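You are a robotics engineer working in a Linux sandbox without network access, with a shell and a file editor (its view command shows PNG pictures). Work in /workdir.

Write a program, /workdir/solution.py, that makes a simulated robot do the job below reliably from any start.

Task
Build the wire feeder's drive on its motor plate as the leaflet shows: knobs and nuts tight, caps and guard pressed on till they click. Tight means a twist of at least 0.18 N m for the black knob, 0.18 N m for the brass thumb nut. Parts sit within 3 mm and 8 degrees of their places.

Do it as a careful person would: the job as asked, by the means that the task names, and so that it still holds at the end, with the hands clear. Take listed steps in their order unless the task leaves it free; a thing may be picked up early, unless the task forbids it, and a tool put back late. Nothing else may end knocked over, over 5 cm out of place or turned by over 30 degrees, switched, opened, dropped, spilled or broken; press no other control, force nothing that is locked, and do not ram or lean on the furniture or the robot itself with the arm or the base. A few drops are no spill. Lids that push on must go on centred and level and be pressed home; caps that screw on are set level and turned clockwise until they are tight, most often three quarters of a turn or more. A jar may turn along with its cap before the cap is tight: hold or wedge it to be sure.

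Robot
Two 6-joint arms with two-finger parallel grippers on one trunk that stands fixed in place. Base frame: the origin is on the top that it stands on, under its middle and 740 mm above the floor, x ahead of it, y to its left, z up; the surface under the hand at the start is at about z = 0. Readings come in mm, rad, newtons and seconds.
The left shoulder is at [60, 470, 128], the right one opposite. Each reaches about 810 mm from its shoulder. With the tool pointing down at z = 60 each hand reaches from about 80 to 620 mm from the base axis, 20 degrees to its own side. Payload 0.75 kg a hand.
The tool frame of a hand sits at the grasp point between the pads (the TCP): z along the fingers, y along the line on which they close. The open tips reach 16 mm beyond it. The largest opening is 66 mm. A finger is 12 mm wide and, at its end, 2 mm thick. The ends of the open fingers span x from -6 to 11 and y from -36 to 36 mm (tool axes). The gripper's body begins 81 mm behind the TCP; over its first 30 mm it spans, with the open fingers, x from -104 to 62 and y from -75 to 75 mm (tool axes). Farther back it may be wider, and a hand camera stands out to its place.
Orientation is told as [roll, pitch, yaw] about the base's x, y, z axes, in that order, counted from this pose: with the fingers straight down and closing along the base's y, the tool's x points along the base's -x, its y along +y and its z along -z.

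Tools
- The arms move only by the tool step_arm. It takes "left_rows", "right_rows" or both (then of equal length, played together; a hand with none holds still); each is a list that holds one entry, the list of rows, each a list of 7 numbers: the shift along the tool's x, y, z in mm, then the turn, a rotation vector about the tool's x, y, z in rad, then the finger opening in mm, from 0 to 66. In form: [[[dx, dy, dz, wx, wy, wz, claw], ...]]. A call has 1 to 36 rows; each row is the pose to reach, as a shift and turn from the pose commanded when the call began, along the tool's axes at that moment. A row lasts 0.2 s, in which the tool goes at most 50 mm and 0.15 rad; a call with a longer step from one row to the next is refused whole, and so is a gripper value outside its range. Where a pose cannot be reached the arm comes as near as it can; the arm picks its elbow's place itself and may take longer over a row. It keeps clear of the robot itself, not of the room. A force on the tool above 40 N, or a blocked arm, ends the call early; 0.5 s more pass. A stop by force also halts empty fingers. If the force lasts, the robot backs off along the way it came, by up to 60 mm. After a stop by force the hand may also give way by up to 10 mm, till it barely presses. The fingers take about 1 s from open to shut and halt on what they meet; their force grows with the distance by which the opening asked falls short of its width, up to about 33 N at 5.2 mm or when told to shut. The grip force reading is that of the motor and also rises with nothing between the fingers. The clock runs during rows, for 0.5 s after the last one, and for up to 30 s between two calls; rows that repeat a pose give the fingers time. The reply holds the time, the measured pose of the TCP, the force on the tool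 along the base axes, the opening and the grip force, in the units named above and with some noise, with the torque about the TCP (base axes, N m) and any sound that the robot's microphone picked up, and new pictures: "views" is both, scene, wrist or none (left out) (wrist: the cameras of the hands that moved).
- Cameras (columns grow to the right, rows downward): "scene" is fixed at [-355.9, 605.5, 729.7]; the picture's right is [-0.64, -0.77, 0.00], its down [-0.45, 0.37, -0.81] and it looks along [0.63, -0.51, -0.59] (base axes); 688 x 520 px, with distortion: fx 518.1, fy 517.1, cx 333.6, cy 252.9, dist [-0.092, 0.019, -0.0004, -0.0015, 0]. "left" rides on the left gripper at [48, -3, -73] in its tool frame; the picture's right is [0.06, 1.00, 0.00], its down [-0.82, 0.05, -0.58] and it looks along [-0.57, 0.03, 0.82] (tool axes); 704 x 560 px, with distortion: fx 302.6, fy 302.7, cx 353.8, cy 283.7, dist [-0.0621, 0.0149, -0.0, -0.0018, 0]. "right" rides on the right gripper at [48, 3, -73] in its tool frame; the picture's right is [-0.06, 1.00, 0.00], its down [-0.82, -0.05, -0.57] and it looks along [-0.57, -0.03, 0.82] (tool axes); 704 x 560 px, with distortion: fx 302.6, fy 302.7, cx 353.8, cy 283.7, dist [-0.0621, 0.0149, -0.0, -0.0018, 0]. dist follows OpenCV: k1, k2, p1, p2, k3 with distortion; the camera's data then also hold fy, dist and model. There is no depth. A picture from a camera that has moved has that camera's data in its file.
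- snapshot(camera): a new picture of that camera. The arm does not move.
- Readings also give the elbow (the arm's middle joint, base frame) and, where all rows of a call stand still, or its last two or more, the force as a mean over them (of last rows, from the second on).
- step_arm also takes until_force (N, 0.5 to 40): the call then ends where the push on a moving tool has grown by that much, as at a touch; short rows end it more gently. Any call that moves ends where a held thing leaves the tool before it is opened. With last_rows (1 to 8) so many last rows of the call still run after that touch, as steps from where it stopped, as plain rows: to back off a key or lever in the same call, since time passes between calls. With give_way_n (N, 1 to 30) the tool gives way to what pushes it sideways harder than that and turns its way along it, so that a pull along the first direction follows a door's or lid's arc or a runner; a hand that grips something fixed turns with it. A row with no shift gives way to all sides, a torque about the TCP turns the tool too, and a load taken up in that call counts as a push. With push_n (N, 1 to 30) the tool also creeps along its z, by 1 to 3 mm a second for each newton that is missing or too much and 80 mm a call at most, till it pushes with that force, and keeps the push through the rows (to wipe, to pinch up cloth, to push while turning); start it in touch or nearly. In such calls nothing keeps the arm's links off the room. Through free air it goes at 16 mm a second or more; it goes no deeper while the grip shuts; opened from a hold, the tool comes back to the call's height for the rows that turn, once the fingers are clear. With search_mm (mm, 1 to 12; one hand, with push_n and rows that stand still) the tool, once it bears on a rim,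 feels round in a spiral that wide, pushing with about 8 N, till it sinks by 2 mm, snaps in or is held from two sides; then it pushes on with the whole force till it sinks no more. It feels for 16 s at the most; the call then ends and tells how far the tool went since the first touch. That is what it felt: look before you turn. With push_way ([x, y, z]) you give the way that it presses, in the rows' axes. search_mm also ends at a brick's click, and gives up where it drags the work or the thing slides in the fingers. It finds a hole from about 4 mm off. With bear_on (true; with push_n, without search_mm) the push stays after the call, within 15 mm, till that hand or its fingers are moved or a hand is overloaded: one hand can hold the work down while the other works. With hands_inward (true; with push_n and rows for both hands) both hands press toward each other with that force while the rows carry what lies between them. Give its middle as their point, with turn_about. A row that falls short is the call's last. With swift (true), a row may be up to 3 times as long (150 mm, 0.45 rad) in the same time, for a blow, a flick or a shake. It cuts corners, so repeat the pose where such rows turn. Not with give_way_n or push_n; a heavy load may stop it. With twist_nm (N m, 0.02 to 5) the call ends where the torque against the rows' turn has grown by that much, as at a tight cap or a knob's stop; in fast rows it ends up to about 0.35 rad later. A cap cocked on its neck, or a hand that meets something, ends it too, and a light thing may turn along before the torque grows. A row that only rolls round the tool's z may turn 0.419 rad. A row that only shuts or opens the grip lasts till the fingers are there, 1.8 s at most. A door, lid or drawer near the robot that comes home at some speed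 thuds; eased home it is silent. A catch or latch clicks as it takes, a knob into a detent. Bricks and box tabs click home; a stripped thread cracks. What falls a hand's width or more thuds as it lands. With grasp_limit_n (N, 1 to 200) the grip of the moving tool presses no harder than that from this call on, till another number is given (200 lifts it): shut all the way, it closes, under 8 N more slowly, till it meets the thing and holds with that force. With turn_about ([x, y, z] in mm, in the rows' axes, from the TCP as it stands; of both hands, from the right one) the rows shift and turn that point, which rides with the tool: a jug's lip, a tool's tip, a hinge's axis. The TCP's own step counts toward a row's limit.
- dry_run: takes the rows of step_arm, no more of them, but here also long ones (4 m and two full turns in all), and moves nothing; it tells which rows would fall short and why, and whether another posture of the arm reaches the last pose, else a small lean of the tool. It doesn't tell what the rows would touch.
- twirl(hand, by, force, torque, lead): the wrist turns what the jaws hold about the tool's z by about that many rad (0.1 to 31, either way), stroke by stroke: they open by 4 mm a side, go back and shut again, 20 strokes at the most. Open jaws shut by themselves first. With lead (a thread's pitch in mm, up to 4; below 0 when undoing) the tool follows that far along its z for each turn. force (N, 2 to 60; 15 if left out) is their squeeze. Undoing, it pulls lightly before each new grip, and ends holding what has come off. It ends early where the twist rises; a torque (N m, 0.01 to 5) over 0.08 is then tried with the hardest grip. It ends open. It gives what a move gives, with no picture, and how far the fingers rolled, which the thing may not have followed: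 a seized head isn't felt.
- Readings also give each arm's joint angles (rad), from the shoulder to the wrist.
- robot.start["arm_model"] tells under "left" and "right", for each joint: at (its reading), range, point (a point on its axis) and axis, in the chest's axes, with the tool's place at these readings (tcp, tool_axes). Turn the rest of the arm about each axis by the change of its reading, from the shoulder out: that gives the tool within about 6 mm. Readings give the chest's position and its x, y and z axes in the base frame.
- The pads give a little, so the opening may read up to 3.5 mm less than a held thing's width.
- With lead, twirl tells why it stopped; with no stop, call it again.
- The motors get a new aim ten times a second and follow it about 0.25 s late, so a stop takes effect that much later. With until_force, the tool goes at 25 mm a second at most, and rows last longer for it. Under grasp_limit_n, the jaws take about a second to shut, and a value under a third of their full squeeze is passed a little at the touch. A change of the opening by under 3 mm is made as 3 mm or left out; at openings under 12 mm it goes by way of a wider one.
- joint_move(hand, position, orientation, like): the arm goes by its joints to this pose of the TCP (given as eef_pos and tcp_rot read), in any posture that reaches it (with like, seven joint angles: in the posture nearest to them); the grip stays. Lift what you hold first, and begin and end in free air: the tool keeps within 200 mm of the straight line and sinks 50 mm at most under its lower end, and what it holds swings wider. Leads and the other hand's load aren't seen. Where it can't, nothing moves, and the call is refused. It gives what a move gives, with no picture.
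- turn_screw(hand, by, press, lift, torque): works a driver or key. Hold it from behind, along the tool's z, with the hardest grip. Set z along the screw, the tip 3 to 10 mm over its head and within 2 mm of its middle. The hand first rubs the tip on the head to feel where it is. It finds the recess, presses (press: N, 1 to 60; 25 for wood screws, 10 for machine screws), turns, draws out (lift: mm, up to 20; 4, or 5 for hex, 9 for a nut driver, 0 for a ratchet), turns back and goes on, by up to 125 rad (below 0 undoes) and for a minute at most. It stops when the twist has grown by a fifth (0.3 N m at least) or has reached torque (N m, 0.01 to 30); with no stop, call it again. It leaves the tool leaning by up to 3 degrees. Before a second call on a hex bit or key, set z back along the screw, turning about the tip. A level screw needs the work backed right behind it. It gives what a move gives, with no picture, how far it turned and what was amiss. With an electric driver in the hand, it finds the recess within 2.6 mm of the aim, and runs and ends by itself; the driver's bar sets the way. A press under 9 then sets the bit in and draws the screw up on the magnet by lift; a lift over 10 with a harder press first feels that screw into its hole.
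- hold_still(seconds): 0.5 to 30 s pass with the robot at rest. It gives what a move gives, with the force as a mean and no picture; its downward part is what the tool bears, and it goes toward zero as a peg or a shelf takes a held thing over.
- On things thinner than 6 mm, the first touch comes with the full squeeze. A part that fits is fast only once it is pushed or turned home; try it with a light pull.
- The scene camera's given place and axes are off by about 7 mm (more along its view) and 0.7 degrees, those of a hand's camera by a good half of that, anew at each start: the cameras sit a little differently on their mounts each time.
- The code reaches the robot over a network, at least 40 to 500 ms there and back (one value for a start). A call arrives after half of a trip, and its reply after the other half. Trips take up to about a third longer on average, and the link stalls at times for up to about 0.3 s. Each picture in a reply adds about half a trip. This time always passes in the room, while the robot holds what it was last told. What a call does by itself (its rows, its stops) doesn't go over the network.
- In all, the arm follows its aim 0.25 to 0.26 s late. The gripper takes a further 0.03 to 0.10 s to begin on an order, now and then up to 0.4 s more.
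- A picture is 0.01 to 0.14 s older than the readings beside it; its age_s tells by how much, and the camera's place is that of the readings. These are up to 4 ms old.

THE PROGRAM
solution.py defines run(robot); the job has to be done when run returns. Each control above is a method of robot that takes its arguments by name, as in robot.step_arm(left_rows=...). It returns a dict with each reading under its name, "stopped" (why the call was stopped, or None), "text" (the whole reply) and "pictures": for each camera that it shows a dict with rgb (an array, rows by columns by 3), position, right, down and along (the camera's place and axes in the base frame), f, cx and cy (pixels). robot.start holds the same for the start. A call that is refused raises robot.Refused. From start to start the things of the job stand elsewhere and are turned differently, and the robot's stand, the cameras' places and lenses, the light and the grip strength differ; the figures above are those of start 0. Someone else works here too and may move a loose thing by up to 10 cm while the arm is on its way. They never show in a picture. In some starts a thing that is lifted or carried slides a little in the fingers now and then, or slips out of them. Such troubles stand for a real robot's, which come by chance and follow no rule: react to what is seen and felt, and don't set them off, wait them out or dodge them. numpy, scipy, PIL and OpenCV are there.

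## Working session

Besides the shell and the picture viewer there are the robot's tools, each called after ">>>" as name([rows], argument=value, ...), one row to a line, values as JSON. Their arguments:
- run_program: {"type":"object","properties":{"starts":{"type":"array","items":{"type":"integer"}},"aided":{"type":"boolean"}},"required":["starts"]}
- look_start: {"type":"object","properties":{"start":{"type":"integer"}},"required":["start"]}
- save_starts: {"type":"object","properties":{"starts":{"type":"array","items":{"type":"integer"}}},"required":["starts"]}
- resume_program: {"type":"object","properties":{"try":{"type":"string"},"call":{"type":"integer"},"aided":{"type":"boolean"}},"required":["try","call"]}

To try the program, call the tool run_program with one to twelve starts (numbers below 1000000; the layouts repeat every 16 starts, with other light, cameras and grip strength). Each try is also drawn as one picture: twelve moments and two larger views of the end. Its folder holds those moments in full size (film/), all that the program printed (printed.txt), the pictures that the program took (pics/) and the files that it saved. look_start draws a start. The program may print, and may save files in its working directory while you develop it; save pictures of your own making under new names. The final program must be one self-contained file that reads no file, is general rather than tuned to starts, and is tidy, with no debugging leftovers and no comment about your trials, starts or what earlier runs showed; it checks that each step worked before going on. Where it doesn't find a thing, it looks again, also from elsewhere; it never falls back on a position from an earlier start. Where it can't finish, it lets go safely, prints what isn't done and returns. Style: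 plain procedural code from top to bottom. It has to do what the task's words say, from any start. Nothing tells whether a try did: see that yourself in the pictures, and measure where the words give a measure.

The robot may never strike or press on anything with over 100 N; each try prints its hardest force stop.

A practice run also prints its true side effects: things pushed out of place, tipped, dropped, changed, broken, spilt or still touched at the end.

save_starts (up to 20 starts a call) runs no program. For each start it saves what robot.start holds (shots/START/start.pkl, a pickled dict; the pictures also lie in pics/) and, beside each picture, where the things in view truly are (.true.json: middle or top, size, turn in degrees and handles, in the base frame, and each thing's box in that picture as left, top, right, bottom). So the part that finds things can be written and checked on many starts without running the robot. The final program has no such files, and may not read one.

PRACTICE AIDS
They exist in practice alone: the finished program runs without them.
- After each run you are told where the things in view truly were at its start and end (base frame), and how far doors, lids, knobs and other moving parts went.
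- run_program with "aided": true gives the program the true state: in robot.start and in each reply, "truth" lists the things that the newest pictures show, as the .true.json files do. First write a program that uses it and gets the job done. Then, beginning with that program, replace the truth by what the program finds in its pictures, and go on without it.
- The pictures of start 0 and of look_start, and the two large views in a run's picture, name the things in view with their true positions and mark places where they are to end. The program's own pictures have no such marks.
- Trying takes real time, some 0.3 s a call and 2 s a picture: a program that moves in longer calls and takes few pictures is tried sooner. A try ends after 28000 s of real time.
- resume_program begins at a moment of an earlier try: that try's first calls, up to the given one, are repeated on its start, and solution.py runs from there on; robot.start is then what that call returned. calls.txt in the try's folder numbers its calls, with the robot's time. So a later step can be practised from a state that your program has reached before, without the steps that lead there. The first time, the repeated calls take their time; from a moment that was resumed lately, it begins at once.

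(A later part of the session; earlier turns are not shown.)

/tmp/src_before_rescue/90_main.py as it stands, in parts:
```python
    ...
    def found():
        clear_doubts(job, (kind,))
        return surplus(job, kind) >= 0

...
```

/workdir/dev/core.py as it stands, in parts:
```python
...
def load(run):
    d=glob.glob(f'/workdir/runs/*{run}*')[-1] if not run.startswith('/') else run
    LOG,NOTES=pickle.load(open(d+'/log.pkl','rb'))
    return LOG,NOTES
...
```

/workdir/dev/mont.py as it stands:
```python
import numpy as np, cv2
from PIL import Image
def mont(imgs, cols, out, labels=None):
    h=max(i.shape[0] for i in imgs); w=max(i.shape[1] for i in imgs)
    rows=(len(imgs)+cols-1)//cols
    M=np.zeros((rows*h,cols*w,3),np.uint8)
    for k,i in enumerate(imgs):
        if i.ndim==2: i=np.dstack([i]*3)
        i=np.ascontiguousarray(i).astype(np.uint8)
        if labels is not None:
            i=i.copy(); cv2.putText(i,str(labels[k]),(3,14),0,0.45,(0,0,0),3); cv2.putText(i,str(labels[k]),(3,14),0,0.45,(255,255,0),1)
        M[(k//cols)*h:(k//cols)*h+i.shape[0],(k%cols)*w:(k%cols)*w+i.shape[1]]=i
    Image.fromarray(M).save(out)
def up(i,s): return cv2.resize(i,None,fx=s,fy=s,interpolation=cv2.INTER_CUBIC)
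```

>>> run_program(starts=[160,161,162,163,165,167,168,170,172,173,174,175])

```text
start 160: the program ran to its end; ended at 1874 s after 739 calls; force stops 0; side effects: none; picture: runs/039_start160/film.png
truly, at the start (base frame, mm): brass pinion middle [460.0, 466.0, 10.0], turned 3.0 degrees; blue inlet guide middle [431.0, 142.0, 14.0], turned 4.0 degrees; black middle guide middle [147.0, -109.0, 14.0], turned 175.0 degrees; brass outlet guide middle [181.0, -347.0, 14.0], turned -5.0 degrees; white gear middle [270.0, 351.0, 11.0], turned -32.0 degrees; yellow drive roll middle [378.0, 271.0, 6.0], turned 135.0 degrees; green pressure arm middle [483.0, 351.0, 16.0], turned -175.0 degrees; silver pressure roll middle [163.0, 233.0, 6.0], turned 1.0 degrees; white gear middle [189.0, -191.0, 11.0], turned -33.0 degrees; yellow drive roll middle [204.0, -97.0, 6.0], turned 17.0 degrees; green pressure arm middle [488.0, -271.0, 16.0], turned 56.0 degrees; silver pressure roll middle [278.0, -214.0, 6.0], turned -61.0 degrees; black knob middle [453.0, -28.0, 14.0], turned 66.0 degrees; red cap middle [450.0, 83.0, 7.0], turned 43.0 degrees; brass thumb nut middle [408.0, 445.0, 9.0], turned 134.0 degrees; black knob middle [368.0, -112.0, 14.0], turned 6.0 degrees
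truly, at the end (base frame, mm): brass pinion middle [237.0, 100.0, 60.0], turned -97.0 degrees; blue inlet guide middle [275.0, 171.0, 64.0], turned -90.0 degrees; black middle guide middle [275.0, 100.0, 64.0], turned -90.0 degrees; brass outlet guide middle [275.0, 29.0, 64.0], turned 90.0 degrees; white gear middle [256.0, 132.0, 61.0], turned -64.0 degrees; yellow drive roll middle [257.0, 132.0, 66.0], turned 73.0 degrees; green pressure arm middle [301.0, 152.0, 66.0], turned -110.0 degrees; silver pressure roll middle [294.0, 131.0, 66.0], turned -100.0 degrees; white gear middle [256.0, 68.0, 61.0], turned 15.0 degrees; yellow drive roll middle [256.0, 67.0, 66.0], turned 5.0 degrees; green pressure arm middle [301.0, 48.0, 66.0], turned 110.0 degrees; silver pressure roll middle [294.0, 68.0, 66.0], turned -151.0 degrees; black knob middle [256.0, 132.0, 86.0], turned 101.0 degrees; red cap middle [294.0, 132.0, 80.0], turned 51.0 degrees; brass thumb nut middle [309.0, 174.0, 83.0], turned 49.0 degrees; black knob middle [256.0, 68.0, 86.0], turned 19.0 degrees
The drive is built.

start 161: the program ran to its end; ended at 1670 s after 631 calls; force stops 0; side effects: none; picture: runs/039_start161/film.png
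truly, at the start (base frame, mm): brass pinion middle [395.0, 297.0, 10.0], turned -176.0 degrees; blue inlet guide middle [354.0, 233.0, 14.0], turned 104.0 degrees; black middle guide middle [412.0, -36.0, 14.0], turned -141.0 degrees; brass outlet guide middle [256.0, -411.0, 14.0], turned 27.0 degrees; white gear middle [379.0, 441.0, 11.0], turned 53.0 degrees; yellow drive roll middle [195.0, 325.0, 6.0], turned -139.0 degrees; green pressure arm middle [310.0, -100.0, 16.0], turned -132.0 degrees; silver pressure roll middle [445.0, 331.0, 6.0], turned 84.0 degrees; white gear middle [382.0, -323.0, 11.0], turned 63.0 degrees; yellow drive roll middle [198.0, -97.0, 6.0], turned -149.0 degrees; green pressure arm middle [364.0, 116.0, 16.0], turned -105.0 degrees; silver pressure roll middle [-19.0, -249.0, 6.0], turned -6.0 degrees; black knob middle [111.0, 231.0, 14.0], turned 25.0 degrees; red cap middle [385.0, 21.0, 7.0], turned -172.0 degrees; brass thumb nut middle [200.0, 390.0, 9.0], turned 8.0 degrees; black knob middle [301.0, -249.0, 14.0], turned -159.0 degrees
truly, at the end (base frame, mm): brass pinion middle [188.0, 50.0, 60.0], turned 114.0 degrees; blue inlet guide middle [225.0, 121.0, 64.0], turned -90.0 degrees; black middle guide middle [225.0, 50.0, 64.0], turned -90.0 degrees; brass outlet guide middle [225.0, -21.0, 64.0], turned 90.0 degrees; white gear middle [206.0, 82.0, 61.0], turned -6.0 degrees; yellow drive roll middle [206.0, 82.0, 66.0], turned -179.0 degrees; green pressure arm middle [252.0, -2.0, 66.0], turned 109.0 degrees; silver pressure roll middle [245.0, 82.0, 66.0], turned -55.0 degrees; white gear middle [207.0, 18.0, 61.0], turned 103.0 degrees; yellow drive roll middle [207.0, 18.0, 66.0], turned -128.0 degrees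; green pressure arm middle [252.0, 102.0, 66.0], turned -109.0 degrees; silver pressure roll middle [244.0, 18.0, 66.0], turned 41.0 degrees; black knob middle [206.0, 82.0, 86.0], turned 35.0 degrees; red cap middle [245.0, 81.0, 80.0], turned -163.0 degrees; brass thumb nut middle [259.0, 124.0, 83.0], turned -10.0 degrees; black knob middle [206.0, 18.0, 86.0], turned -125.0 degrees
The drive is built.

start 162: the program ran to its end; ended at 2344 s after 790 calls; force stops 0; side effects: none; picture: runs/039_start162/film.png
truly, at the start (base frame, mm): brass pinion middle [99.0, 285.0, 10.0], turned -57.0 degrees; blue inlet guide middle [360.0, 262.0, 14.0], turned 98.0 degrees; black middle guide middle [433.0, -440.0, 14.0], turned -135.0 degrees; brass outlet guide middle [403.0, -167.0, 14.0], turned -155.0 degrees; white gear middle [251.0, 71.0, 11.0], turned 134.0 degrees; yellow drive roll middle [260.0, 141.0, 6.0], turned -82.0 degrees; green pressure arm middle [466.0, -92.0, 16.0], turned 38.0 degrees; silver pressure roll middle [406.0, 130.0, 6.0], turned 93.0 degrees; white gear middle [221.0, -490.0, 11.0], turned 77.0 degrees; yellow drive roll middle [130.0, -78.0, 6.0], turned -129.0 degrees; green pressure arm middle [163.0, -329.0, 16.0], turned -133.0 degrees; silver pressure roll middle [401.0, -294.0, 6.0], turned -105.0 degrees; black knob middle [500.0, 150.0, 14.0], turned 179.0 degrees; red cap middle [353.0, 35.0, 7.0], turned 71.0 degrees; brass thumb nut middle [253.0, 206.0, 9.0], turned 161.0 degrees; red cap middle [474.0, 4.0, 7.0], turned 152.0 degrees
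truly, at the end (base frame, mm): brass pinion middle [237.0, -100.0, 60.0], turned -36.0 degrees; blue inlet guide middle [275.0, -29.0, 64.0], turned -90.0 degrees; black middle guide middle [275.0, -100.0, 64.0], turned -90.0 degrees; brass outlet guide middle [275.0, -171.0, 64.0], turned 90.0 degrees; white gear middle [257.0, -68.0, 61.0], turned 124.0 degrees; yellow drive roll middle [257.0, -132.0, 66.0], turned -101.0 degrees; green pressure arm middle [301.0, -48.0, 66.0], turned -110.0 degrees; silver pressure roll middle [295.0, -132.0, 66.0], turned 145.0 degrees; white gear middle [257.0, -132.0, 61.0], turned 146.0 degrees; yellow drive roll middle [257.0, -68.0, 66.0], turned -119.0 degrees; green pressure arm middle [301.0, -152.0, 66.0], turned 109.0 degrees; silver pressure roll middle [294.0, -68.0, 66.0], turned 65.0 degrees; black knob middle [256.0, -132.0, 86.0], turned 116.0 degrees; red cap middle [294.0, -68.0, 80.0], turned 13.0 degrees; brass thumb nut middle [309.0, -26.0, 83.0], turned 135.0 degrees; black knob middle [256.0, -68.0, 86.0], turned -72.0 degrees
The drive is built.

start 163: the program ran to its end; ended at 1878 s after 679 calls; force stops 0; side effects: none; picture: runs/039_start163/film.png
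truly, at the start (base frame, mm): brass pinion middle [410.0, 355.0, 10.0], turned 70.0 degrees; blue inlet guide middle [117.0, 197.0, 14.0], turned 52.0 degrees; black middle guide middle [435.0, -315.0, 14.0], turned 75.0 degrees; brass outlet guide middle [235.0, -358.0, 14.0], turned -37.0 degrees; white gear middle [258.0, 246.0, 11.0], turned 159.0 degrees; yellow drive roll middle [407.0, -9.0, 6.0], turned -130.0 degrees; green pressure arm middle [398.0, -100.0, 16.0], turned -114.0 degrees; silver pressure roll middle [309.0, 67.0, 6.0], turned -155.0 degrees; white gear middle [377.0, -345.0, 11.0], turned -91.0 degrees; yellow drive roll middle [361.0, -443.0, 6.0], turned -33.0 degrees; green pressure arm middle [228.0, -430.0, 16.0], turned -135.0 degrees; silver pressure roll middle [81.0, -149.0, 6.0], turned -151.0 degrees; black knob middle [426.0, 164.0, 14.0], turned -61.0 degrees; red cap middle [108.0, 249.0, 7.0], turned -145.0 degrees; brass thumb nut middle [324.0, 1.0, 9.0], turned -116.0 degrees; black knob middle [225.0, -229.0, 14.0], turned -125.0 degrees
truly, at the end (base frame, mm): brass pinion middle [187.0, -50.0, 60.0], turned -40.0 degrees; blue inlet guide middle [225.0, 21.0, 64.0], turned -90.0 degrees; black middle guide middle [225.0, -50.0, 64.0], turned 90.0 degrees; brass outlet guide middle [225.0, -121.0, 64.0], turned 90.0 degrees; white gear middle [206.0, -18.0, 61.0], turned 153.0 degrees; yellow drive roll middle [206.0, -18.0, 66.0], turned -101.0 degrees; green pressure arm middle [251.0, 2.0, 66.0], turned -109.0 degrees; silver pressure roll middle [244.0, -18.0, 66.0], turned 155.0 degrees; white gear middle [207.0, -82.0, 61.0], turned -41.0 degrees; yellow drive roll middle [207.0, -82.0, 66.0], turned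 49.0 degrees; green pressure arm middle [252.0, -102.0, 66.0], turned 109.0 degrees; silver pressure roll middle [245.0, -82.0, 66.0], turned -79.0 degrees; black knob middle [206.0, -18.0, 86.0], turned -112.0 degrees; red cap middle [244.0, -18.0, 80.0], turned -97.0 degrees; brass thumb nut middle [259.0, 24.0, 83.0], turned -155.0 degrees; black knob middle [206.0, -82.0, 86.0], turned -130.0 degrees
The drive is built.

start 165: the program ran to its end; ended at 1928 s after 722 calls; force stops 0; side effects: none; picture: runs/039_start165/film.png
truly, at the start (base frame, mm): brass pinion middle [297.0, 55.0, 10.0], turned 81.0 degrees; blue inlet guide middle [367.0, 325.0, 14.0], turned 133.0 degrees; black middle guide middle [160.0, -336.0, 14.0], turned -136.0 degrees; brass outlet guide middle [121.0, -22.0, 14.0], turned -98.0 degrees; white gear middle [326.0, 226.0, 11.0], turned 178.0 degrees; yellow drive roll middle [230.0, 236.0, 6.0], turned -54.0 degrees; green pressure arm middle [51.0, 161.0, 16.0], turned -85.0 degrees; silver pressure roll middle [365.0, 159.0, 6.0], turned 142.0 degrees; white gear middle [480.0, -192.0, 11.0], turned 153.0 degrees; yellow drive roll middle [353.0, -487.0, 6.0], turned 107.0 degrees; green pressure arm middle [255.0, -552.0, 16.0], turned -114.0 degrees; silver pressure roll middle [142.0, -253.0, 6.0], turned -83.0 degrees; black knob middle [477.0, 48.0, 14.0], turned 16.0 degrees; red cap middle [357.0, 87.0, 7.0], turned -61.0 degrees; brass thumb nut middle [588.0, 190.0, 9.0], turned 127.0 degrees; black knob middle [386.0, -37.0, 14.0], turned -13.0 degrees
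truly, at the end (base frame, mm): blue inlet guide middle [275.0, -29.0, 64.0], turned -90.0 degrees; black middle guide middle [275.0, -100.0, 64.0], turned -90.0 degrees; brass outlet guide middle [275.0, -171.0, 64.0], turned 90.0 degrees; white gear middle [257.0, -132.0, 61.0], turned 128.0 degrees; yellow drive roll middle [257.0, -132.0, 66.0], turned -76.0 degrees; green pressure arm middle [302.0, -48.0, 66.0], turned -109.0 degrees; silver pressure roll middle [294.0, -131.0, 66.0], turned -168.0 degrees; white gear middle [257.0, -68.0, 61.0], turned -178.0 degrees; yellow drive roll middle [257.0, -68.0, 66.0], turned -164.0 degrees; green pressure arm middle [302.0, -152.0, 66.0], turned 110.0 degrees; silver pressure roll middle [295.0, -68.0, 66.0], turned 48.0 degrees; black knob middle [256.0, -132.0, 86.0], turned 176.0 degrees; red cap middle [294.0, -68.0, 80.0], turned -139.0 degrees; brass thumb nut middle [309.0, -174.0, 83.0], turned 20.0 degrees; black knob middle [256.0, -68.0, 86.0], turned -24.0 degrees; red cap middle [294.0, -132.0, 80.0], turned 68.0 degrees
The drive is built.

start 167: the program ran to its end; ended at 1641 s after 651 calls; force stops 0; side effects: none; picture: runs/039_start167/film.png
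truly, at the start (base frame, mm): brass pinion middle [180.0, 294.0, 10.0], turned 16.0 degrees; blue inlet guide middle [388.0, 181.0, 14.0], turned 170.0 degrees; black middle guide middle [224.0, -145.0, 14.0], turned 105.0 degrees; brass outlet guide middle [267.0, -306.0, 14.0], turned 104.0 degrees; white gear middle [475.0, 17.0, 11.0], turned 89.0 degrees; yellow drive roll middle [320.0, 283.0, 6.0], turned -66.0 degrees; green pressure arm middle [437.0, 100.0, 16.0], turned -98.0 degrees; silver pressure roll middle [471.0, 174.0, 6.0], turned 67.0 degrees; white gear middle [114.0, -343.0, 11.0], turned -135.0 degrees; yellow drive roll middle [390.0, -369.0, 6.0], turned -94.0 degrees; green pressure arm middle [471.0, -297.0, 16.0], turned -53.0 degrees; silver pressure roll middle [405.0, -80.0, 6.0], turned 148.0 degrees; black knob middle [166.0, 158.0, 14.0], turned 138.0 degrees; red cap middle [510.0, -122.0, 7.0], turned 103.0 degrees; brass thumb nut middle [370.0, 54.0, 9.0], turned 168.0 degrees; black knob middle [98.0, -140.0, 14.0], turned -153.0 degrees
truly, at the end (base frame, mm): brass pinion middle [237.0, 0.0, 60.0], turned -50.0 degrees; blue inlet guide middle [275.0, 71.0, 64.0], turned -90.0 degrees; black middle guide middle [275.0, 0.0, 64.0], turned 90.0 degrees; brass outlet guide middle [275.0, -71.0, 64.0], turned 90.0 degrees; white gear middle [257.0, 32.0, 61.0], turned 80.0 degrees; yellow drive roll middle [257.0, 32.0, 66.0], turned -126.0 degrees; green pressure arm middle [301.0, 52.0, 66.0], turned -110.0 degrees; silver pressure roll middle [294.0, 32.0, 66.0], turned -63.0 degrees; white gear middle [257.0, -32.0, 61.0], turned -96.0 degrees; yellow drive roll middle [257.0, -32.0, 66.0], turned -25.0 degrees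; green pressure arm middle [301.0, -53.0, 66.0], turned 109.0 degrees; silver pressure roll middle [294.0, -32.0, 66.0], turned -101.0 degrees; black knob middle [256.0, 32.0, 86.0], turned 123.0 degrees; red cap middle [294.0, 32.0, 80.0], turned 81.0 degrees; brass thumb nut middle [309.0, 74.0, 83.0], turned -80.0 degrees; black knob middle [256.0, -32.0, 86.0], turned 150.0 degrees
The drive is built.

start 168: the program ran to its end; ended at 1831 s after 718 calls; force stops 0; side effects: none; picture: runs/039_start168/film.png
truly, at the start (base frame, mm): brass pinion middle [415.0, 358.0, 10.0], turned 76.0 degrees; blue inlet guide middle [492.0, 313.0, 14.0], turned -129.0 degrees; black middle guide middle [458.0, -39.0, 14.0], turned 46.0 degrees; brass outlet guide middle [574.0, -185.0, 14.0], turned 161.0 degrees; white gear middle [397.0, 250.0, 11.0], turned 123.0 degrees; yellow drive roll middle [250.0, 252.0, 6.0], turned 74.0 degrees; green pressure arm middle [348.0, 334.0, 16.0], turned -33.0 degrees; silver pressure roll middle [99.0, 352.0, 6.0], turned -27.0 degrees; white gear middle [131.0, -301.0, 11.0], turned 75.0 degrees; yellow drive roll middle [147.0, 3.0, 6.0], turned -31.0 degrees; green pressure arm middle [296.0, -128.0, 16.0], turned -93.0 degrees; silver pressure roll middle [368.0, 13.0, 6.0], turned 46.0 degrees; black knob middle [272.0, 375.0, 14.0], turned -172.0 degrees; red cap middle [441.0, 177.0, 7.0], turned 48.0 degrees; brass thumb nut middle [326.0, 224.0, 9.0], turned 125.0 degrees; black knob middle [218.0, -208.0, 14.0], turned -179.0 degrees
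truly, at the end (base frame, mm): brass pinion middle [237.0, 100.0, 60.0], turned -4.0 degrees; blue inlet guide middle [275.0, 171.0, 64.0], turned -90.0 degrees; black middle guide middle [275.0, 100.0, 64.0], turned 90.0 degrees; brass outlet guide middle [275.0, 29.0, 64.0], turned 90.0 degrees; white gear middle [257.0, 132.0, 61.0], turned 103.0 degrees; yellow drive roll middle [257.0, 132.0, 66.0], turned 43.0 degrees; green pressure arm middle [302.0, 152.0, 66.0], turned -109.0 degrees; silver pressure roll middle [295.0, 69.0, 66.0], turned -178.0 degrees; white gear middle [257.0, 68.0, 61.0], turned 125.0 degrees; yellow drive roll middle [257.0, 67.0, 66.0], turned -41.0 degrees; green pressure arm middle [302.0, 48.0, 66.0], turned 109.0 degrees; silver pressure roll middle [295.0, 131.0, 66.0], turned 54.0 degrees; black knob middle [256.0, 132.0, 86.0], turned 149.0 degrees; red cap middle [294.0, 131.0, 80.0], turned 58.0 degrees; brass thumb nut middle [309.0, 174.0, 83.0], turned 157.0 degrees; black knob middle [256.0, 68.0, 86.0], turned 134.0 degrees
The drive is built.

start 170: the program ran to its end; ended at 2044 s after 765 calls; force stops 0; side effects: none; picture: runs/039_start170/film.png
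truly, at the start (base frame, mm): brass pinion middle [274.0, 281.0, 10.0], turned 34.0 degrees; blue inlet guide middle [382.0, 256.0, 14.0], turned -51.0 degrees; black middle guide middle [212.0, -173.0, 14.0], turned -177.0 degrees; brass outlet guide middle [332.0, -63.0, 14.0], turned -82.0 degrees; white gear middle [331.0, 355.0, 11.0], turned -21.0 degrees; yellow drive roll middle [390.0, 511.0, 6.0], turned 63.0 degrees; green pressure arm middle [75.0, 97.0, 16.0], turned 62.0 degrees; silver pressure roll middle [428.0, 162.0, 6.0], turned 21.0 degrees; white gear middle [143.0, -68.0, 11.0], turned 96.0 degrees; yellow drive roll middle [487.0, 69.0, 6.0], turned 35.0 degrees; green pressure arm middle [474.0, -210.0, 16.0], turned 90.0 degrees; silver pressure roll middle [276.0, -363.0, 6.0], turned 66.0 degrees; black knob middle [321.0, 422.0, 14.0], turned 121.0 degrees; red cap middle [398.0, 418.0, 7.0], turned -124.0 degrees; brass thumb nut middle [210.0, 309.0, 9.0], turned 175.0 degrees; black knob middle [263.0, -89.0, 14.0], turned 15.0 degrees
truly, at the end (base frame, mm): brass pinion middle [237.0, 100.0, 60.0], turned -75.0 degrees; blue inlet guide middle [275.0, 171.0, 64.0], turned -90.0 degrees; black middle guide middle [275.0, 100.0, 64.0], turned -90.0 degrees; brass outlet guide middle [275.0, 29.0, 64.0], turned 90.0 degrees; white gear middle [257.0, 132.0, 61.0], turned -62.0 degrees; yellow drive roll middle [257.0, 132.0, 66.0], turned -36.0 degrees; green pressure arm middle [302.0, 152.0, 66.0], turned -108.0 degrees; silver pressure roll middle [295.0, 132.0, 66.0], turned -101.0 degrees; white gear middle [256.0, 68.0, 61.0], turned 112.0 degrees; yellow drive roll middle [256.0, 67.0, 66.0], turned -5.0 degrees;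 green pressure arm middle [301.0, 47.0, 66.0], turned 109.0 degrees; silver pressure roll middle [294.0, 68.0, 66.0], turned -134.0 degrees; black knob middle [256.0, 132.0, 86.0], turned 77.0 degrees; red cap middle [295.0, 132.0, 80.0], turned -144.0 degrees; brass thumb nut middle [309.0, 174.0, 83.0], turned 157.0 degrees; black knob middle [256.0, 68.0, 86.0], turned 21.0 degrees
The drive is built.

start 172: the program ran to its end; ended at 1702 s after 608 calls; force stops 0; side effects: none; picture: runs/039_start172/film.png
truly, at the start (base frame, mm): brass pinion middle [373.0, 122.0, 10.0], turned -159.0 degrees; blue inlet guide middle [441.0, 109.0, 14.0], turned 63.0 degrees; black middle guide middle [133.0, -214.0, 14.0], turned -117.0 degrees; brass outlet guide middle [270.0, -451.0, 14.0], turned 78.0 degrees; white gear middle [175.0, 357.0, 11.0], turned -75.0 degrees; yellow drive roll middle [304.0, 108.0, 6.0], turned 146.0 degrees; green pressure arm middle [368.0, 230.0, 16.0], turned 98.0 degrees; silver pressure roll middle [61.0, 114.0, 6.0], turned 107.0 degrees; white gear middle [336.0, -214.0, 11.0], turned 73.0 degrees; yellow drive roll middle [311.0, -334.0, 6.0], turned 24.0 degrees; green pressure arm middle [411.0, -24.0, 16.0], turned 123.0 degrees; silver pressure roll middle [219.0, -355.0, 6.0], turned 114.0 degrees; black knob middle [196.0, 234.0, 14.0], turned -178.0 degrees; red cap middle [436.0, 388.0, 7.0], turned 128.0 degrees; brass thumb nut middle [369.0, 41.0, 9.0], turned -79.0 degrees; black knob middle [199.0, -278.0, 14.0], turned -86.0 degrees
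truly, at the end (base frame, mm): brass pinion middle [187.0, -50.0, 60.0], turned 152.0 degrees; blue inlet guide middle [225.0, 21.0, 64.0], turned -90.0 degrees; black middle guide middle [225.0, -50.0, 64.0], turned -90.0 degrees; brass outlet guide middle [225.0, -121.0, 64.0], turned 89.0 degrees; white gear middle [207.0, -18.0, 61.0], turned -104.0 degrees; yellow drive roll middle [207.0, -18.0, 66.0], turned 116.0 degrees; green pressure arm middle [251.0, 2.0, 66.0], turned -109.0 degrees; silver pressure roll middle [244.0, -19.0, 66.0], turned 37.0 degrees; white gear middle [207.0, -82.0, 61.0], turned 103.0 degrees; yellow drive roll middle [207.0, -82.0, 66.0], turned 76.0 degrees; green pressure arm middle [252.0, -102.0, 66.0], turned 109.0 degrees; silver pressure roll middle [245.0, -81.0, 66.0], turned -126.0 degrees; black knob middle [206.0, -18.0, 86.0], turned 129.0 degrees; red cap middle [244.0, -19.0, 80.0], turned 109.0 degrees; brass thumb nut middle [259.0, 24.0, 83.0], turned -105.0 degrees; black knob middle [206.0, -82.0, 86.0], turned -65.0 degrees
The drive is built.

start 173: the program ran to its end; ended at 2679 s after 872 calls; force stops 0; side effects: none; picture: runs/039_start173/film.png
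truly, at the start (base frame, mm): brass pinion middle [241.0, 102.0, 10.0], turned -159.0 degrees; blue inlet guide middle [316.0, 359.0, 14.0], turned 19.0 degrees; black middle guide middle [290.0, -151.0, 14.0], turned -173.0 degrees; brass outlet guide middle [238.0, -516.0, 14.0], turned -162.0 degrees; white gear middle [79.0, 107.0, 11.0], turned 49.0 degrees; yellow drive roll middle [354.0, 136.0, 6.0], turned 68.0 degrees; green pressure arm middle [145.0, 326.0, 16.0], turned 27.0 degrees; silver pressure roll middle [195.0, 192.0, 6.0], turned 84.0 degrees; white gear middle [367.0, -4.0, 11.0], turned -125.0 degrees; green pressure arm middle [451.0, -431.0, 16.0], turned 111.0 degrees; silver pressure roll middle [176.0, -304.0, 6.0], turned 101.0 degrees; black knob middle [291.0, 185.0, 14.0], turned -108.0 degrees; red cap middle [0.0, 255.0, 7.0], turned -17.0 degrees; brass thumb nut middle [254.0, 329.0, 9.0], turned -61.0 degrees; black knob middle [205.0, -436.0, 14.0], turned -158.0 degrees; red cap middle [268.0, -103.0, 7.0], turned 103.0 degrees
truly, at the end (base frame, mm): brass pinion middle [137.0, -50.0, 60.0], turned 162.0 degrees; blue inlet guide middle [175.0, 21.0, 64.0], turned -90.0 degrees; black middle guide middle [175.0, -50.0, 64.0], turned -90.0 degrees; brass outlet guide middle [175.0, -121.0, 64.0], turned 90.0 degrees; white gear middle [156.0, -18.0, 61.0], turned 51.0 degrees; yellow drive roll middle [156.0, -17.0, 66.0], turned 30.0 degrees; green pressure arm middle [201.0, 2.0, 66.0], turned -110.0 degrees; silver pressure roll middle [194.0, -19.0, 66.0], turned -16.0 degrees; white gear middle [157.0, -82.0, 61.0], turned -105.0 degrees; yellow drive roll middle [157.0, -82.0, 66.0], turned -121.0 degrees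; green pressure arm middle [202.0, -102.0, 66.0], turned 109.0 degrees; silver pressure roll middle [194.0, -81.0, 66.0], turned -142.0 degrees; black knob middle [156.0, -18.0, 86.0], turned -119.0 degrees; red cap middle [194.0, -18.0, 80.0], turned 64.0 degrees; brass thumb nut middle [209.0, 24.0, 83.0], turned -108.0 degrees; black knob middle [156.0, -82.0, 86.0], turned -133.0 degrees
The drive is built.

start 174: the program ran to its end; ended at 1637 s after 669 calls; force stops 0; side effects: none; picture: runs/039_start174/film.png
truly, at the start (base frame, mm): brass pinion middle [383.0, 219.0, 10.0], turned -63.0 degrees; blue inlet guide middle [461.0, 470.0, 14.0], turned 16.0 degrees; black middle guide middle [485.0, 88.0, 14.0], turned -81.0 degrees; brass outlet guide middle [231.0, -79.0, 14.0], turned -139.0 degrees; white gear middle [443.0, 206.0, 11.0], turned 6.0 degrees; yellow drive roll middle [349.0, 286.0, 6.0], turned 57.0 degrees; green pressure arm middle [237.0, 418.0, 16.0], turned 160.0 degrees; silver pressure roll middle [339.0, 377.0, 6.0], turned 4.0 degrees; white gear middle [96.0, -70.0, 11.0], turned 145.0 degrees; yellow drive roll middle [319.0, -114.0, 6.0], turned 16.0 degrees; green pressure arm middle [486.0, -164.0, 16.0], turned 12.0 degrees; silver pressure roll middle [329.0, -346.0, 6.0], turned -145.0 degrees; black knob middle [134.0, 269.0, 14.0], turned 31.0 degrees; red cap middle [360.0, 490.0, 7.0], turned -27.0 degrees; brass thumb nut middle [255.0, 318.0, 9.0], turned -149.0 degrees; black knob middle [118.0, -205.0, 14.0], turned -71.0 degrees
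truly, at the end (base frame, mm): blue inlet guide middle [275.0, 171.0, 64.0], turned -90.0 degrees; black middle guide middle [275.0, 100.0, 64.0], turned -89.0 degrees; brass outlet guide middle [275.0, 29.0, 64.0], turned 90.0 degrees; white gear middle [256.0, 132.0, 61.0], turned -15.0 degrees; yellow drive roll middle [256.0, 132.0, 66.0], turned 6.0 degrees; green pressure arm middle [301.0, 152.0, 66.0], turned -109.0 degrees; silver pressure roll middle [294.0, 131.0, 66.0], turned -136.0 degrees; white gear middle [256.0, 68.0, 61.0], turned 164.0 degrees; yellow drive roll middle [256.0, 68.0, 66.0], turned 34.0 degrees; green pressure arm middle [302.0, 48.0, 66.0], turned 109.0 degrees; silver pressure roll middle [295.0, 68.0, 66.0], turned 154.0 degrees; black knob middle [256.0, 132.0, 86.0], turned 47.0 degrees; red cap middle [294.0, 131.0, 80.0], turned -57.0 degrees; brass thumb nut middle [309.0, 174.0, 83.0], turned -177.0 degrees; black knob middle [256.0, 68.0, 86.0], turned -102.0 degrees; red cap middle [295.0, 69.0, 80.0], turned 74.0 degrees
The drive is built.

start 175: the program ran to its end; ended at 2063 s after 715 calls; force stops 0; side effects: none; picture: runs/039_start175/film.png
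truly, at the start (base frame, mm): brass pinion middle [367.0, 163.0, 10.0], turned 12.0 degrees; blue inlet guide middle [96.0, 158.0, 14.0], turned 124.0 degrees; black middle guide middle [323.0, -381.0, 14.0], turned 80.0 degrees; brass outlet guide middle [78.0, -321.0, 14.0], turned -178.0 degrees; white gear middle [75.0, -119.0, 11.0], turned 11.0 degrees; yellow drive roll middle [90.0, -54.0, 6.0], turned 11.0 degrees; green pressure arm middle [407.0, -142.0, 16.0], turned 125.0 degrees; silver pressure roll middle [392.0, 63.0, 6.0], turned 65.0 degrees; white gear middle [448.0, -429.0, 11.0], turned 131.0 degrees; yellow drive roll middle [286.0, -282.0, 6.0], turned 140.0 degrees; green pressure arm middle [341.0, -306.0, 16.0], turned 94.0 degrees; silver pressure roll middle [181.0, -457.0, 6.0], turned -59.0 degrees; black knob middle [277.0, 64.0, 14.0], turned 126.0 degrees; red cap middle [267.0, 166.0, 7.0], turned -52.0 degrees; brass thumb nut middle [168.0, 286.0, 9.0], turned -138.0 degrees; black knob middle [334.0, -176.0, 14.0], turned 16.0 degrees
truly, at the end (base frame, mm): brass pinion middle [187.0, -100.0, 60.0], turned -8.0 degrees; blue inlet guide middle [225.0, -29.0, 64.0], turned -90.0 degrees; black middle guide middle [225.0, -100.0, 64.0], turned 89.0 degrees; brass outlet guide middle [225.0, -171.0, 64.0], turned 90.0 degrees; white gear middle [207.0, -68.0, 61.0], turned -9.0 degrees; yellow drive roll middle [207.0, -68.0, 66.0], turned -11.0 degrees; green pressure arm middle [251.0, -48.0, 66.0], turned -110.0 degrees; silver pressure roll middle [244.0, -68.0, 66.0], turned 144.0 degrees; white gear middle [206.0, -132.0, 61.0], turned -170.0 degrees; yellow drive roll middle [207.0, -131.0, 66.0], turned -167.0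 degrees; green pressure arm middle [251.0, -152.0, 66.0], turned 109.0 degrees; silver pressure roll middle [245.0, -132.0, 66.0], turned 104.0 degrees; black knob middle [206.0, -68.0, 86.0], turned 107.0 degrees; red cap middle [245.0, -131.0, 80.0], turned -132.0 degrees; brass thumb nut middle [259.0, -26.0, 83.0], turned 174.0 degrees; black knob middle [206.0, -132.0, 86.0], turned 21.0 degrees
The drive is built.
```

```bash
cd /workdir && ls runs/039_start160 runs/039_start160/film && ls runs/039_start160/pics | tail -5 && head -3 runs/039_start160/calls.txt && cat runs/039_start160/printed.txt && awk '{$1="";$2="";$3="";print}' runs/039_start173/calls.txt | sort | uniq -c | sort -rn | head; cat > dev/v4.py <<'EOF'
import glob, numpy as np, cv2
from PIL import Image
from mont import mont
ims=[];lab=[]
for d in sorted(glob.glob('/workdir/runs/039_*')):
    P=sorted(p for p in glob.glob(d+'/pics/*.png')+glob.glob(d+'/pics/*.jpg'))
    P.sort(key=lambda p:int(p.split('/')[-1].split('_')[0]))
    im=np.array(Image.open(P[-1]).convert('RGB')); im=np.clip(im*(165/np.percentile(im[:230],70)),0,255)
    ims.append(cv2.resize(im[:340,100:604].astype(np.uint8),(460,310))); lab.append(d[-3:]+' '+P[-1].split('/')[-1])
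mont(ims,3,'/workdir/pics/t.png',lab)
EOF
cd dev && python3 v4.py
```

```text
runs/039_start160:
calls.txt
film
film.png
pics
printed.txt
solution.py

runs/039_start160/film:
00_0s.png
01_51s.png
02_108s.png
03_153s.png
04_281s.png
05_434s.png
06_675s.png
07_886s.png
08_1095s.png
09_1281s.png
10_1580s.png
11_1874s.png
796_left.png
800_left.json
800_left.png
803_right.json
803_right.png
1 1.9 s step_arm
2 7.3 s step_arm
3 12.3 s step_arm
The drive is built.
    872    step_arm
```

View /workdir/pics/t.png

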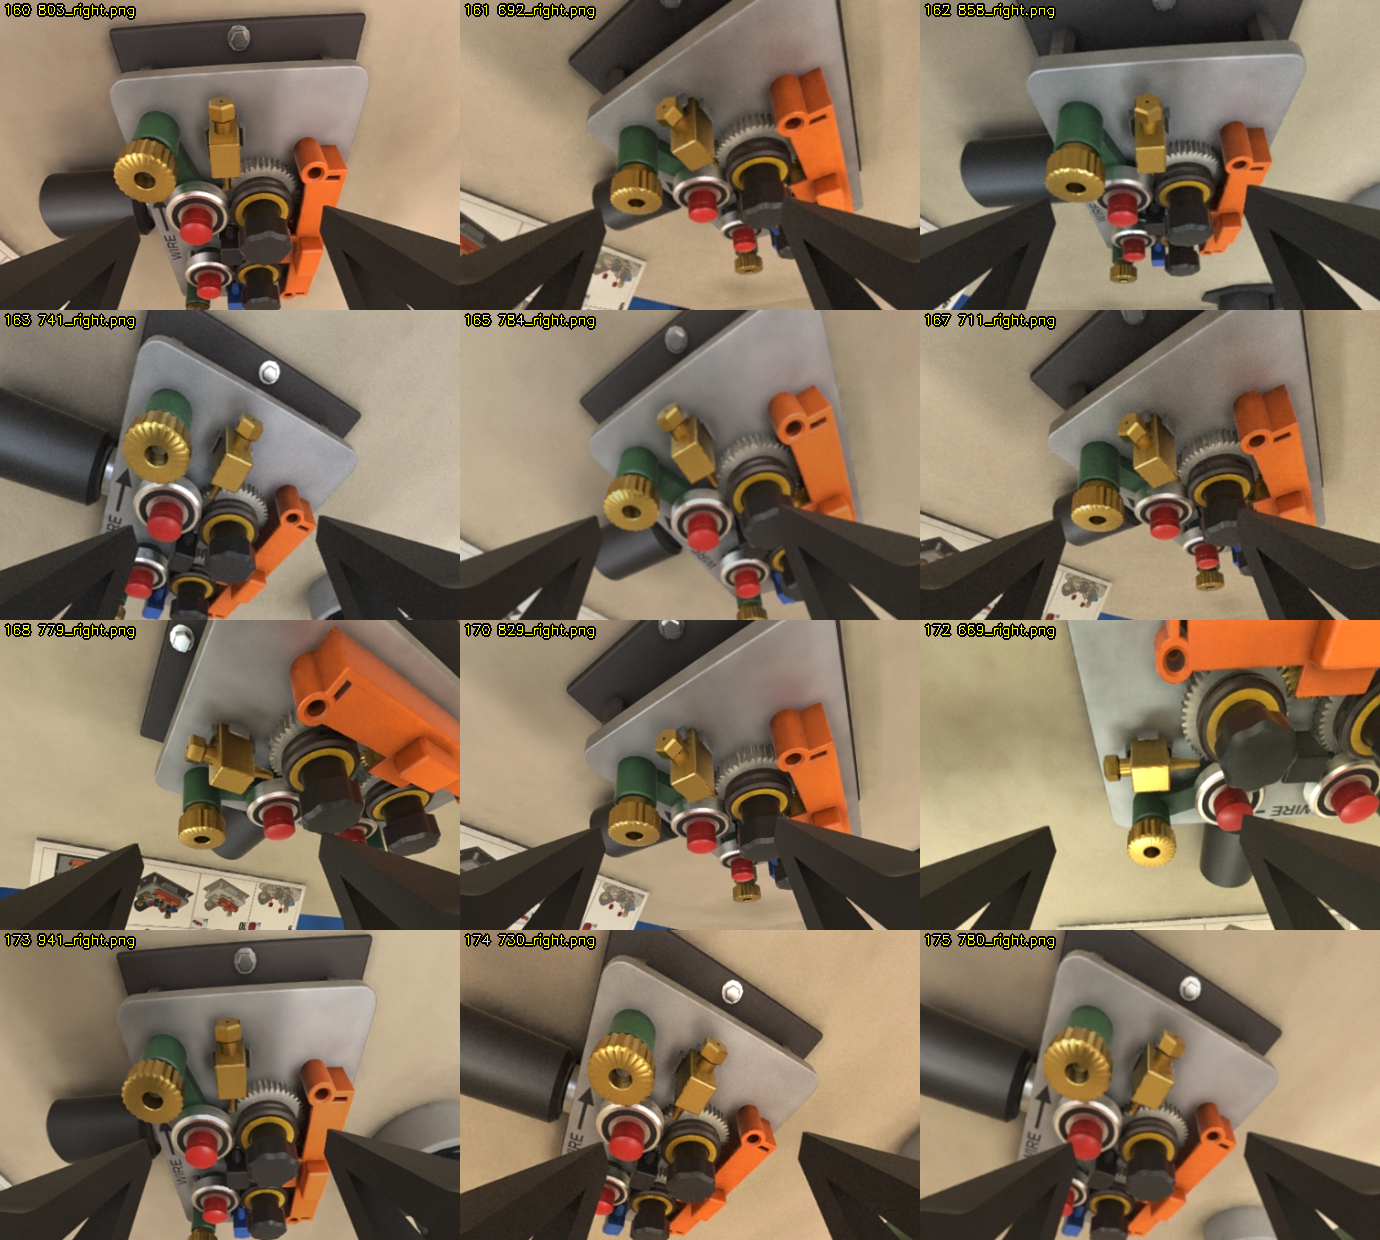

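```bash
cd /workdir/dev && cat > v5.py <<'EOF'
import glob, json, numpy as np, cv2
from PIL import Image
from mont import mont
ims=[];lab=[]
for d in sorted(glob.glob('/workdir/runs/039_*')):
    P=sorted((p for p in glob.glob(d+'/pics/*.json') if 'scene' not in p and 'true' not in p),key=lambda p:int(p.split('/')[-1].split('_')[0]))
    T=[]
    for p in P:
        j=json.load(open(p)); w=np.array(j['along'])+np.array(j['down'])*(170-280)/300; w/=np.linalg.norm(w)
        T.append((np.array(j['position']),np.array(j['position'])+158*w))
    i=26; found=[]
    while i<len(P)-2:
        e=np.array([t[0] for t in T[i:i+3]]); a=np.array([t[1] for t in T[i:i+3]])
        if np.ptp(a,axis=0).max()<32 and min(np.linalg.norm(e[k]-e[k-1]) for k in range(3))>45:
            found.append(P[i].split('/')[-1][:3])
            im=np.array(Image.open(P[i][:-4]+'png').convert('RGB')); im=np.clip(im*(165/np.percentile(im[:230],70)),0,255)
            ims.append(im[60:280,242:462].astype(np.uint8)); lab.append(d[-3:]+' '+found[-1]); i+=3
        else: i+=1
    print(d[-3:],len(P),found)
mont(ims,6,'/workdir/pics/t.png',lab)
EOF
python3 v5.py; cmp /workdir/solution.py /workdir/runs/039_start175/solution.py && echo same
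```

```text
160 162 []
161 143 ['546']
162 195 ['278', '404', '595', '755']
163 158 ['145', '155', '234', '301']
165 151 []
167 141 ['178']
168 157 ['094', '103']
170 171 ['137', '145', '665', '671']
172 136 ['235']
173 211 ['096', '105', '482', '621', '629', '655', '673', '704', '799']
174 143 []
175 174 ['229', '299', '643']
same
```

View /workdir/pics/t.png

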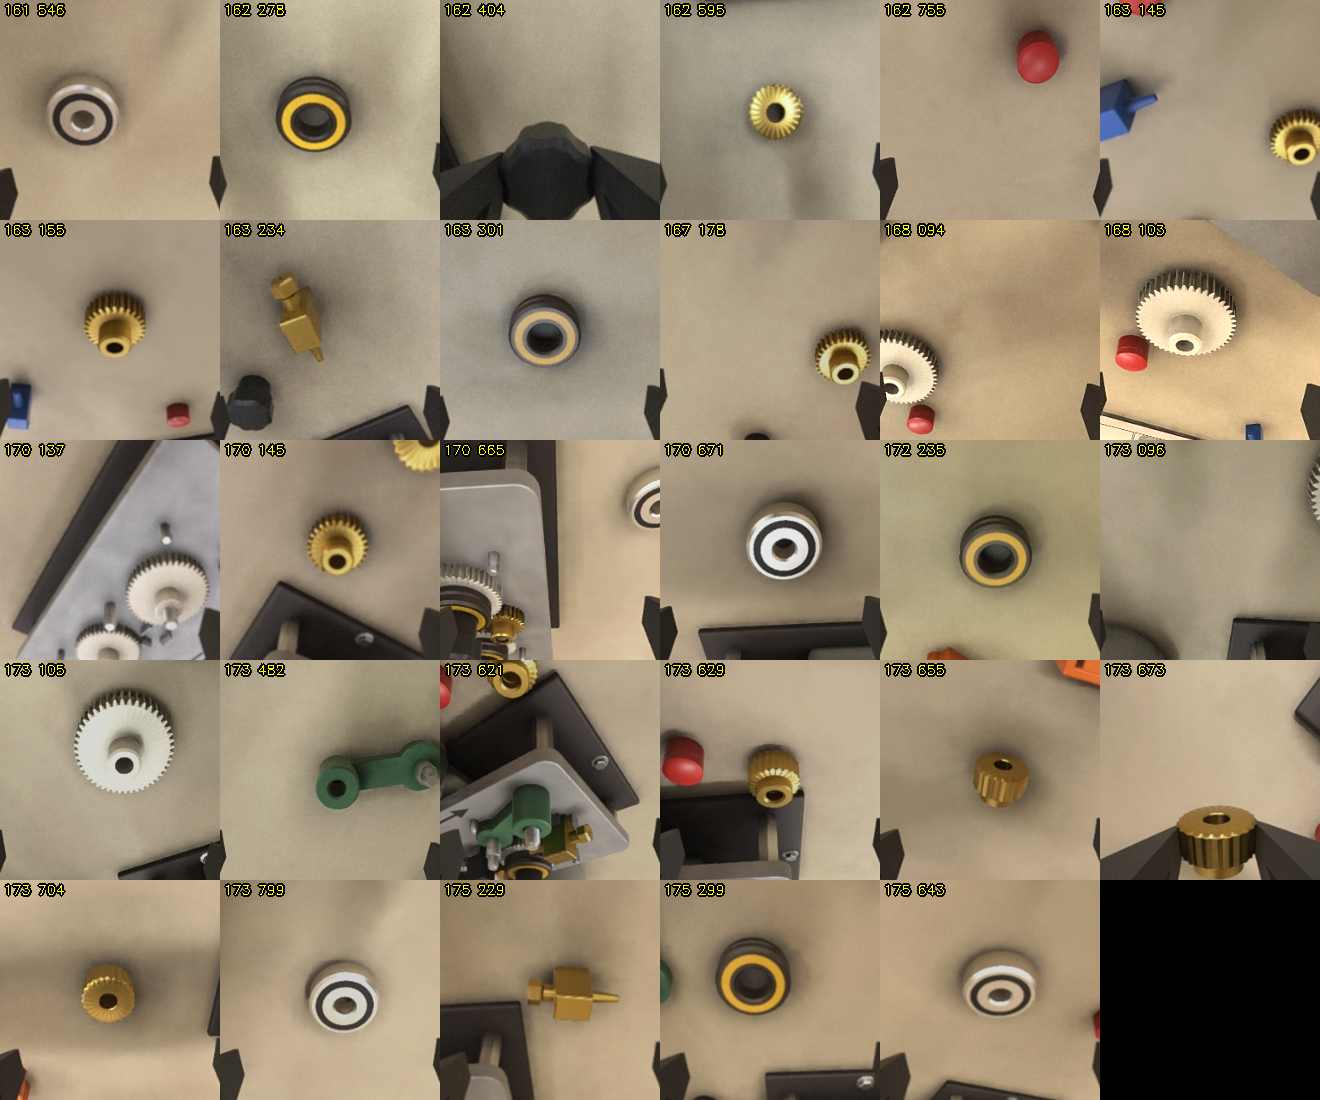

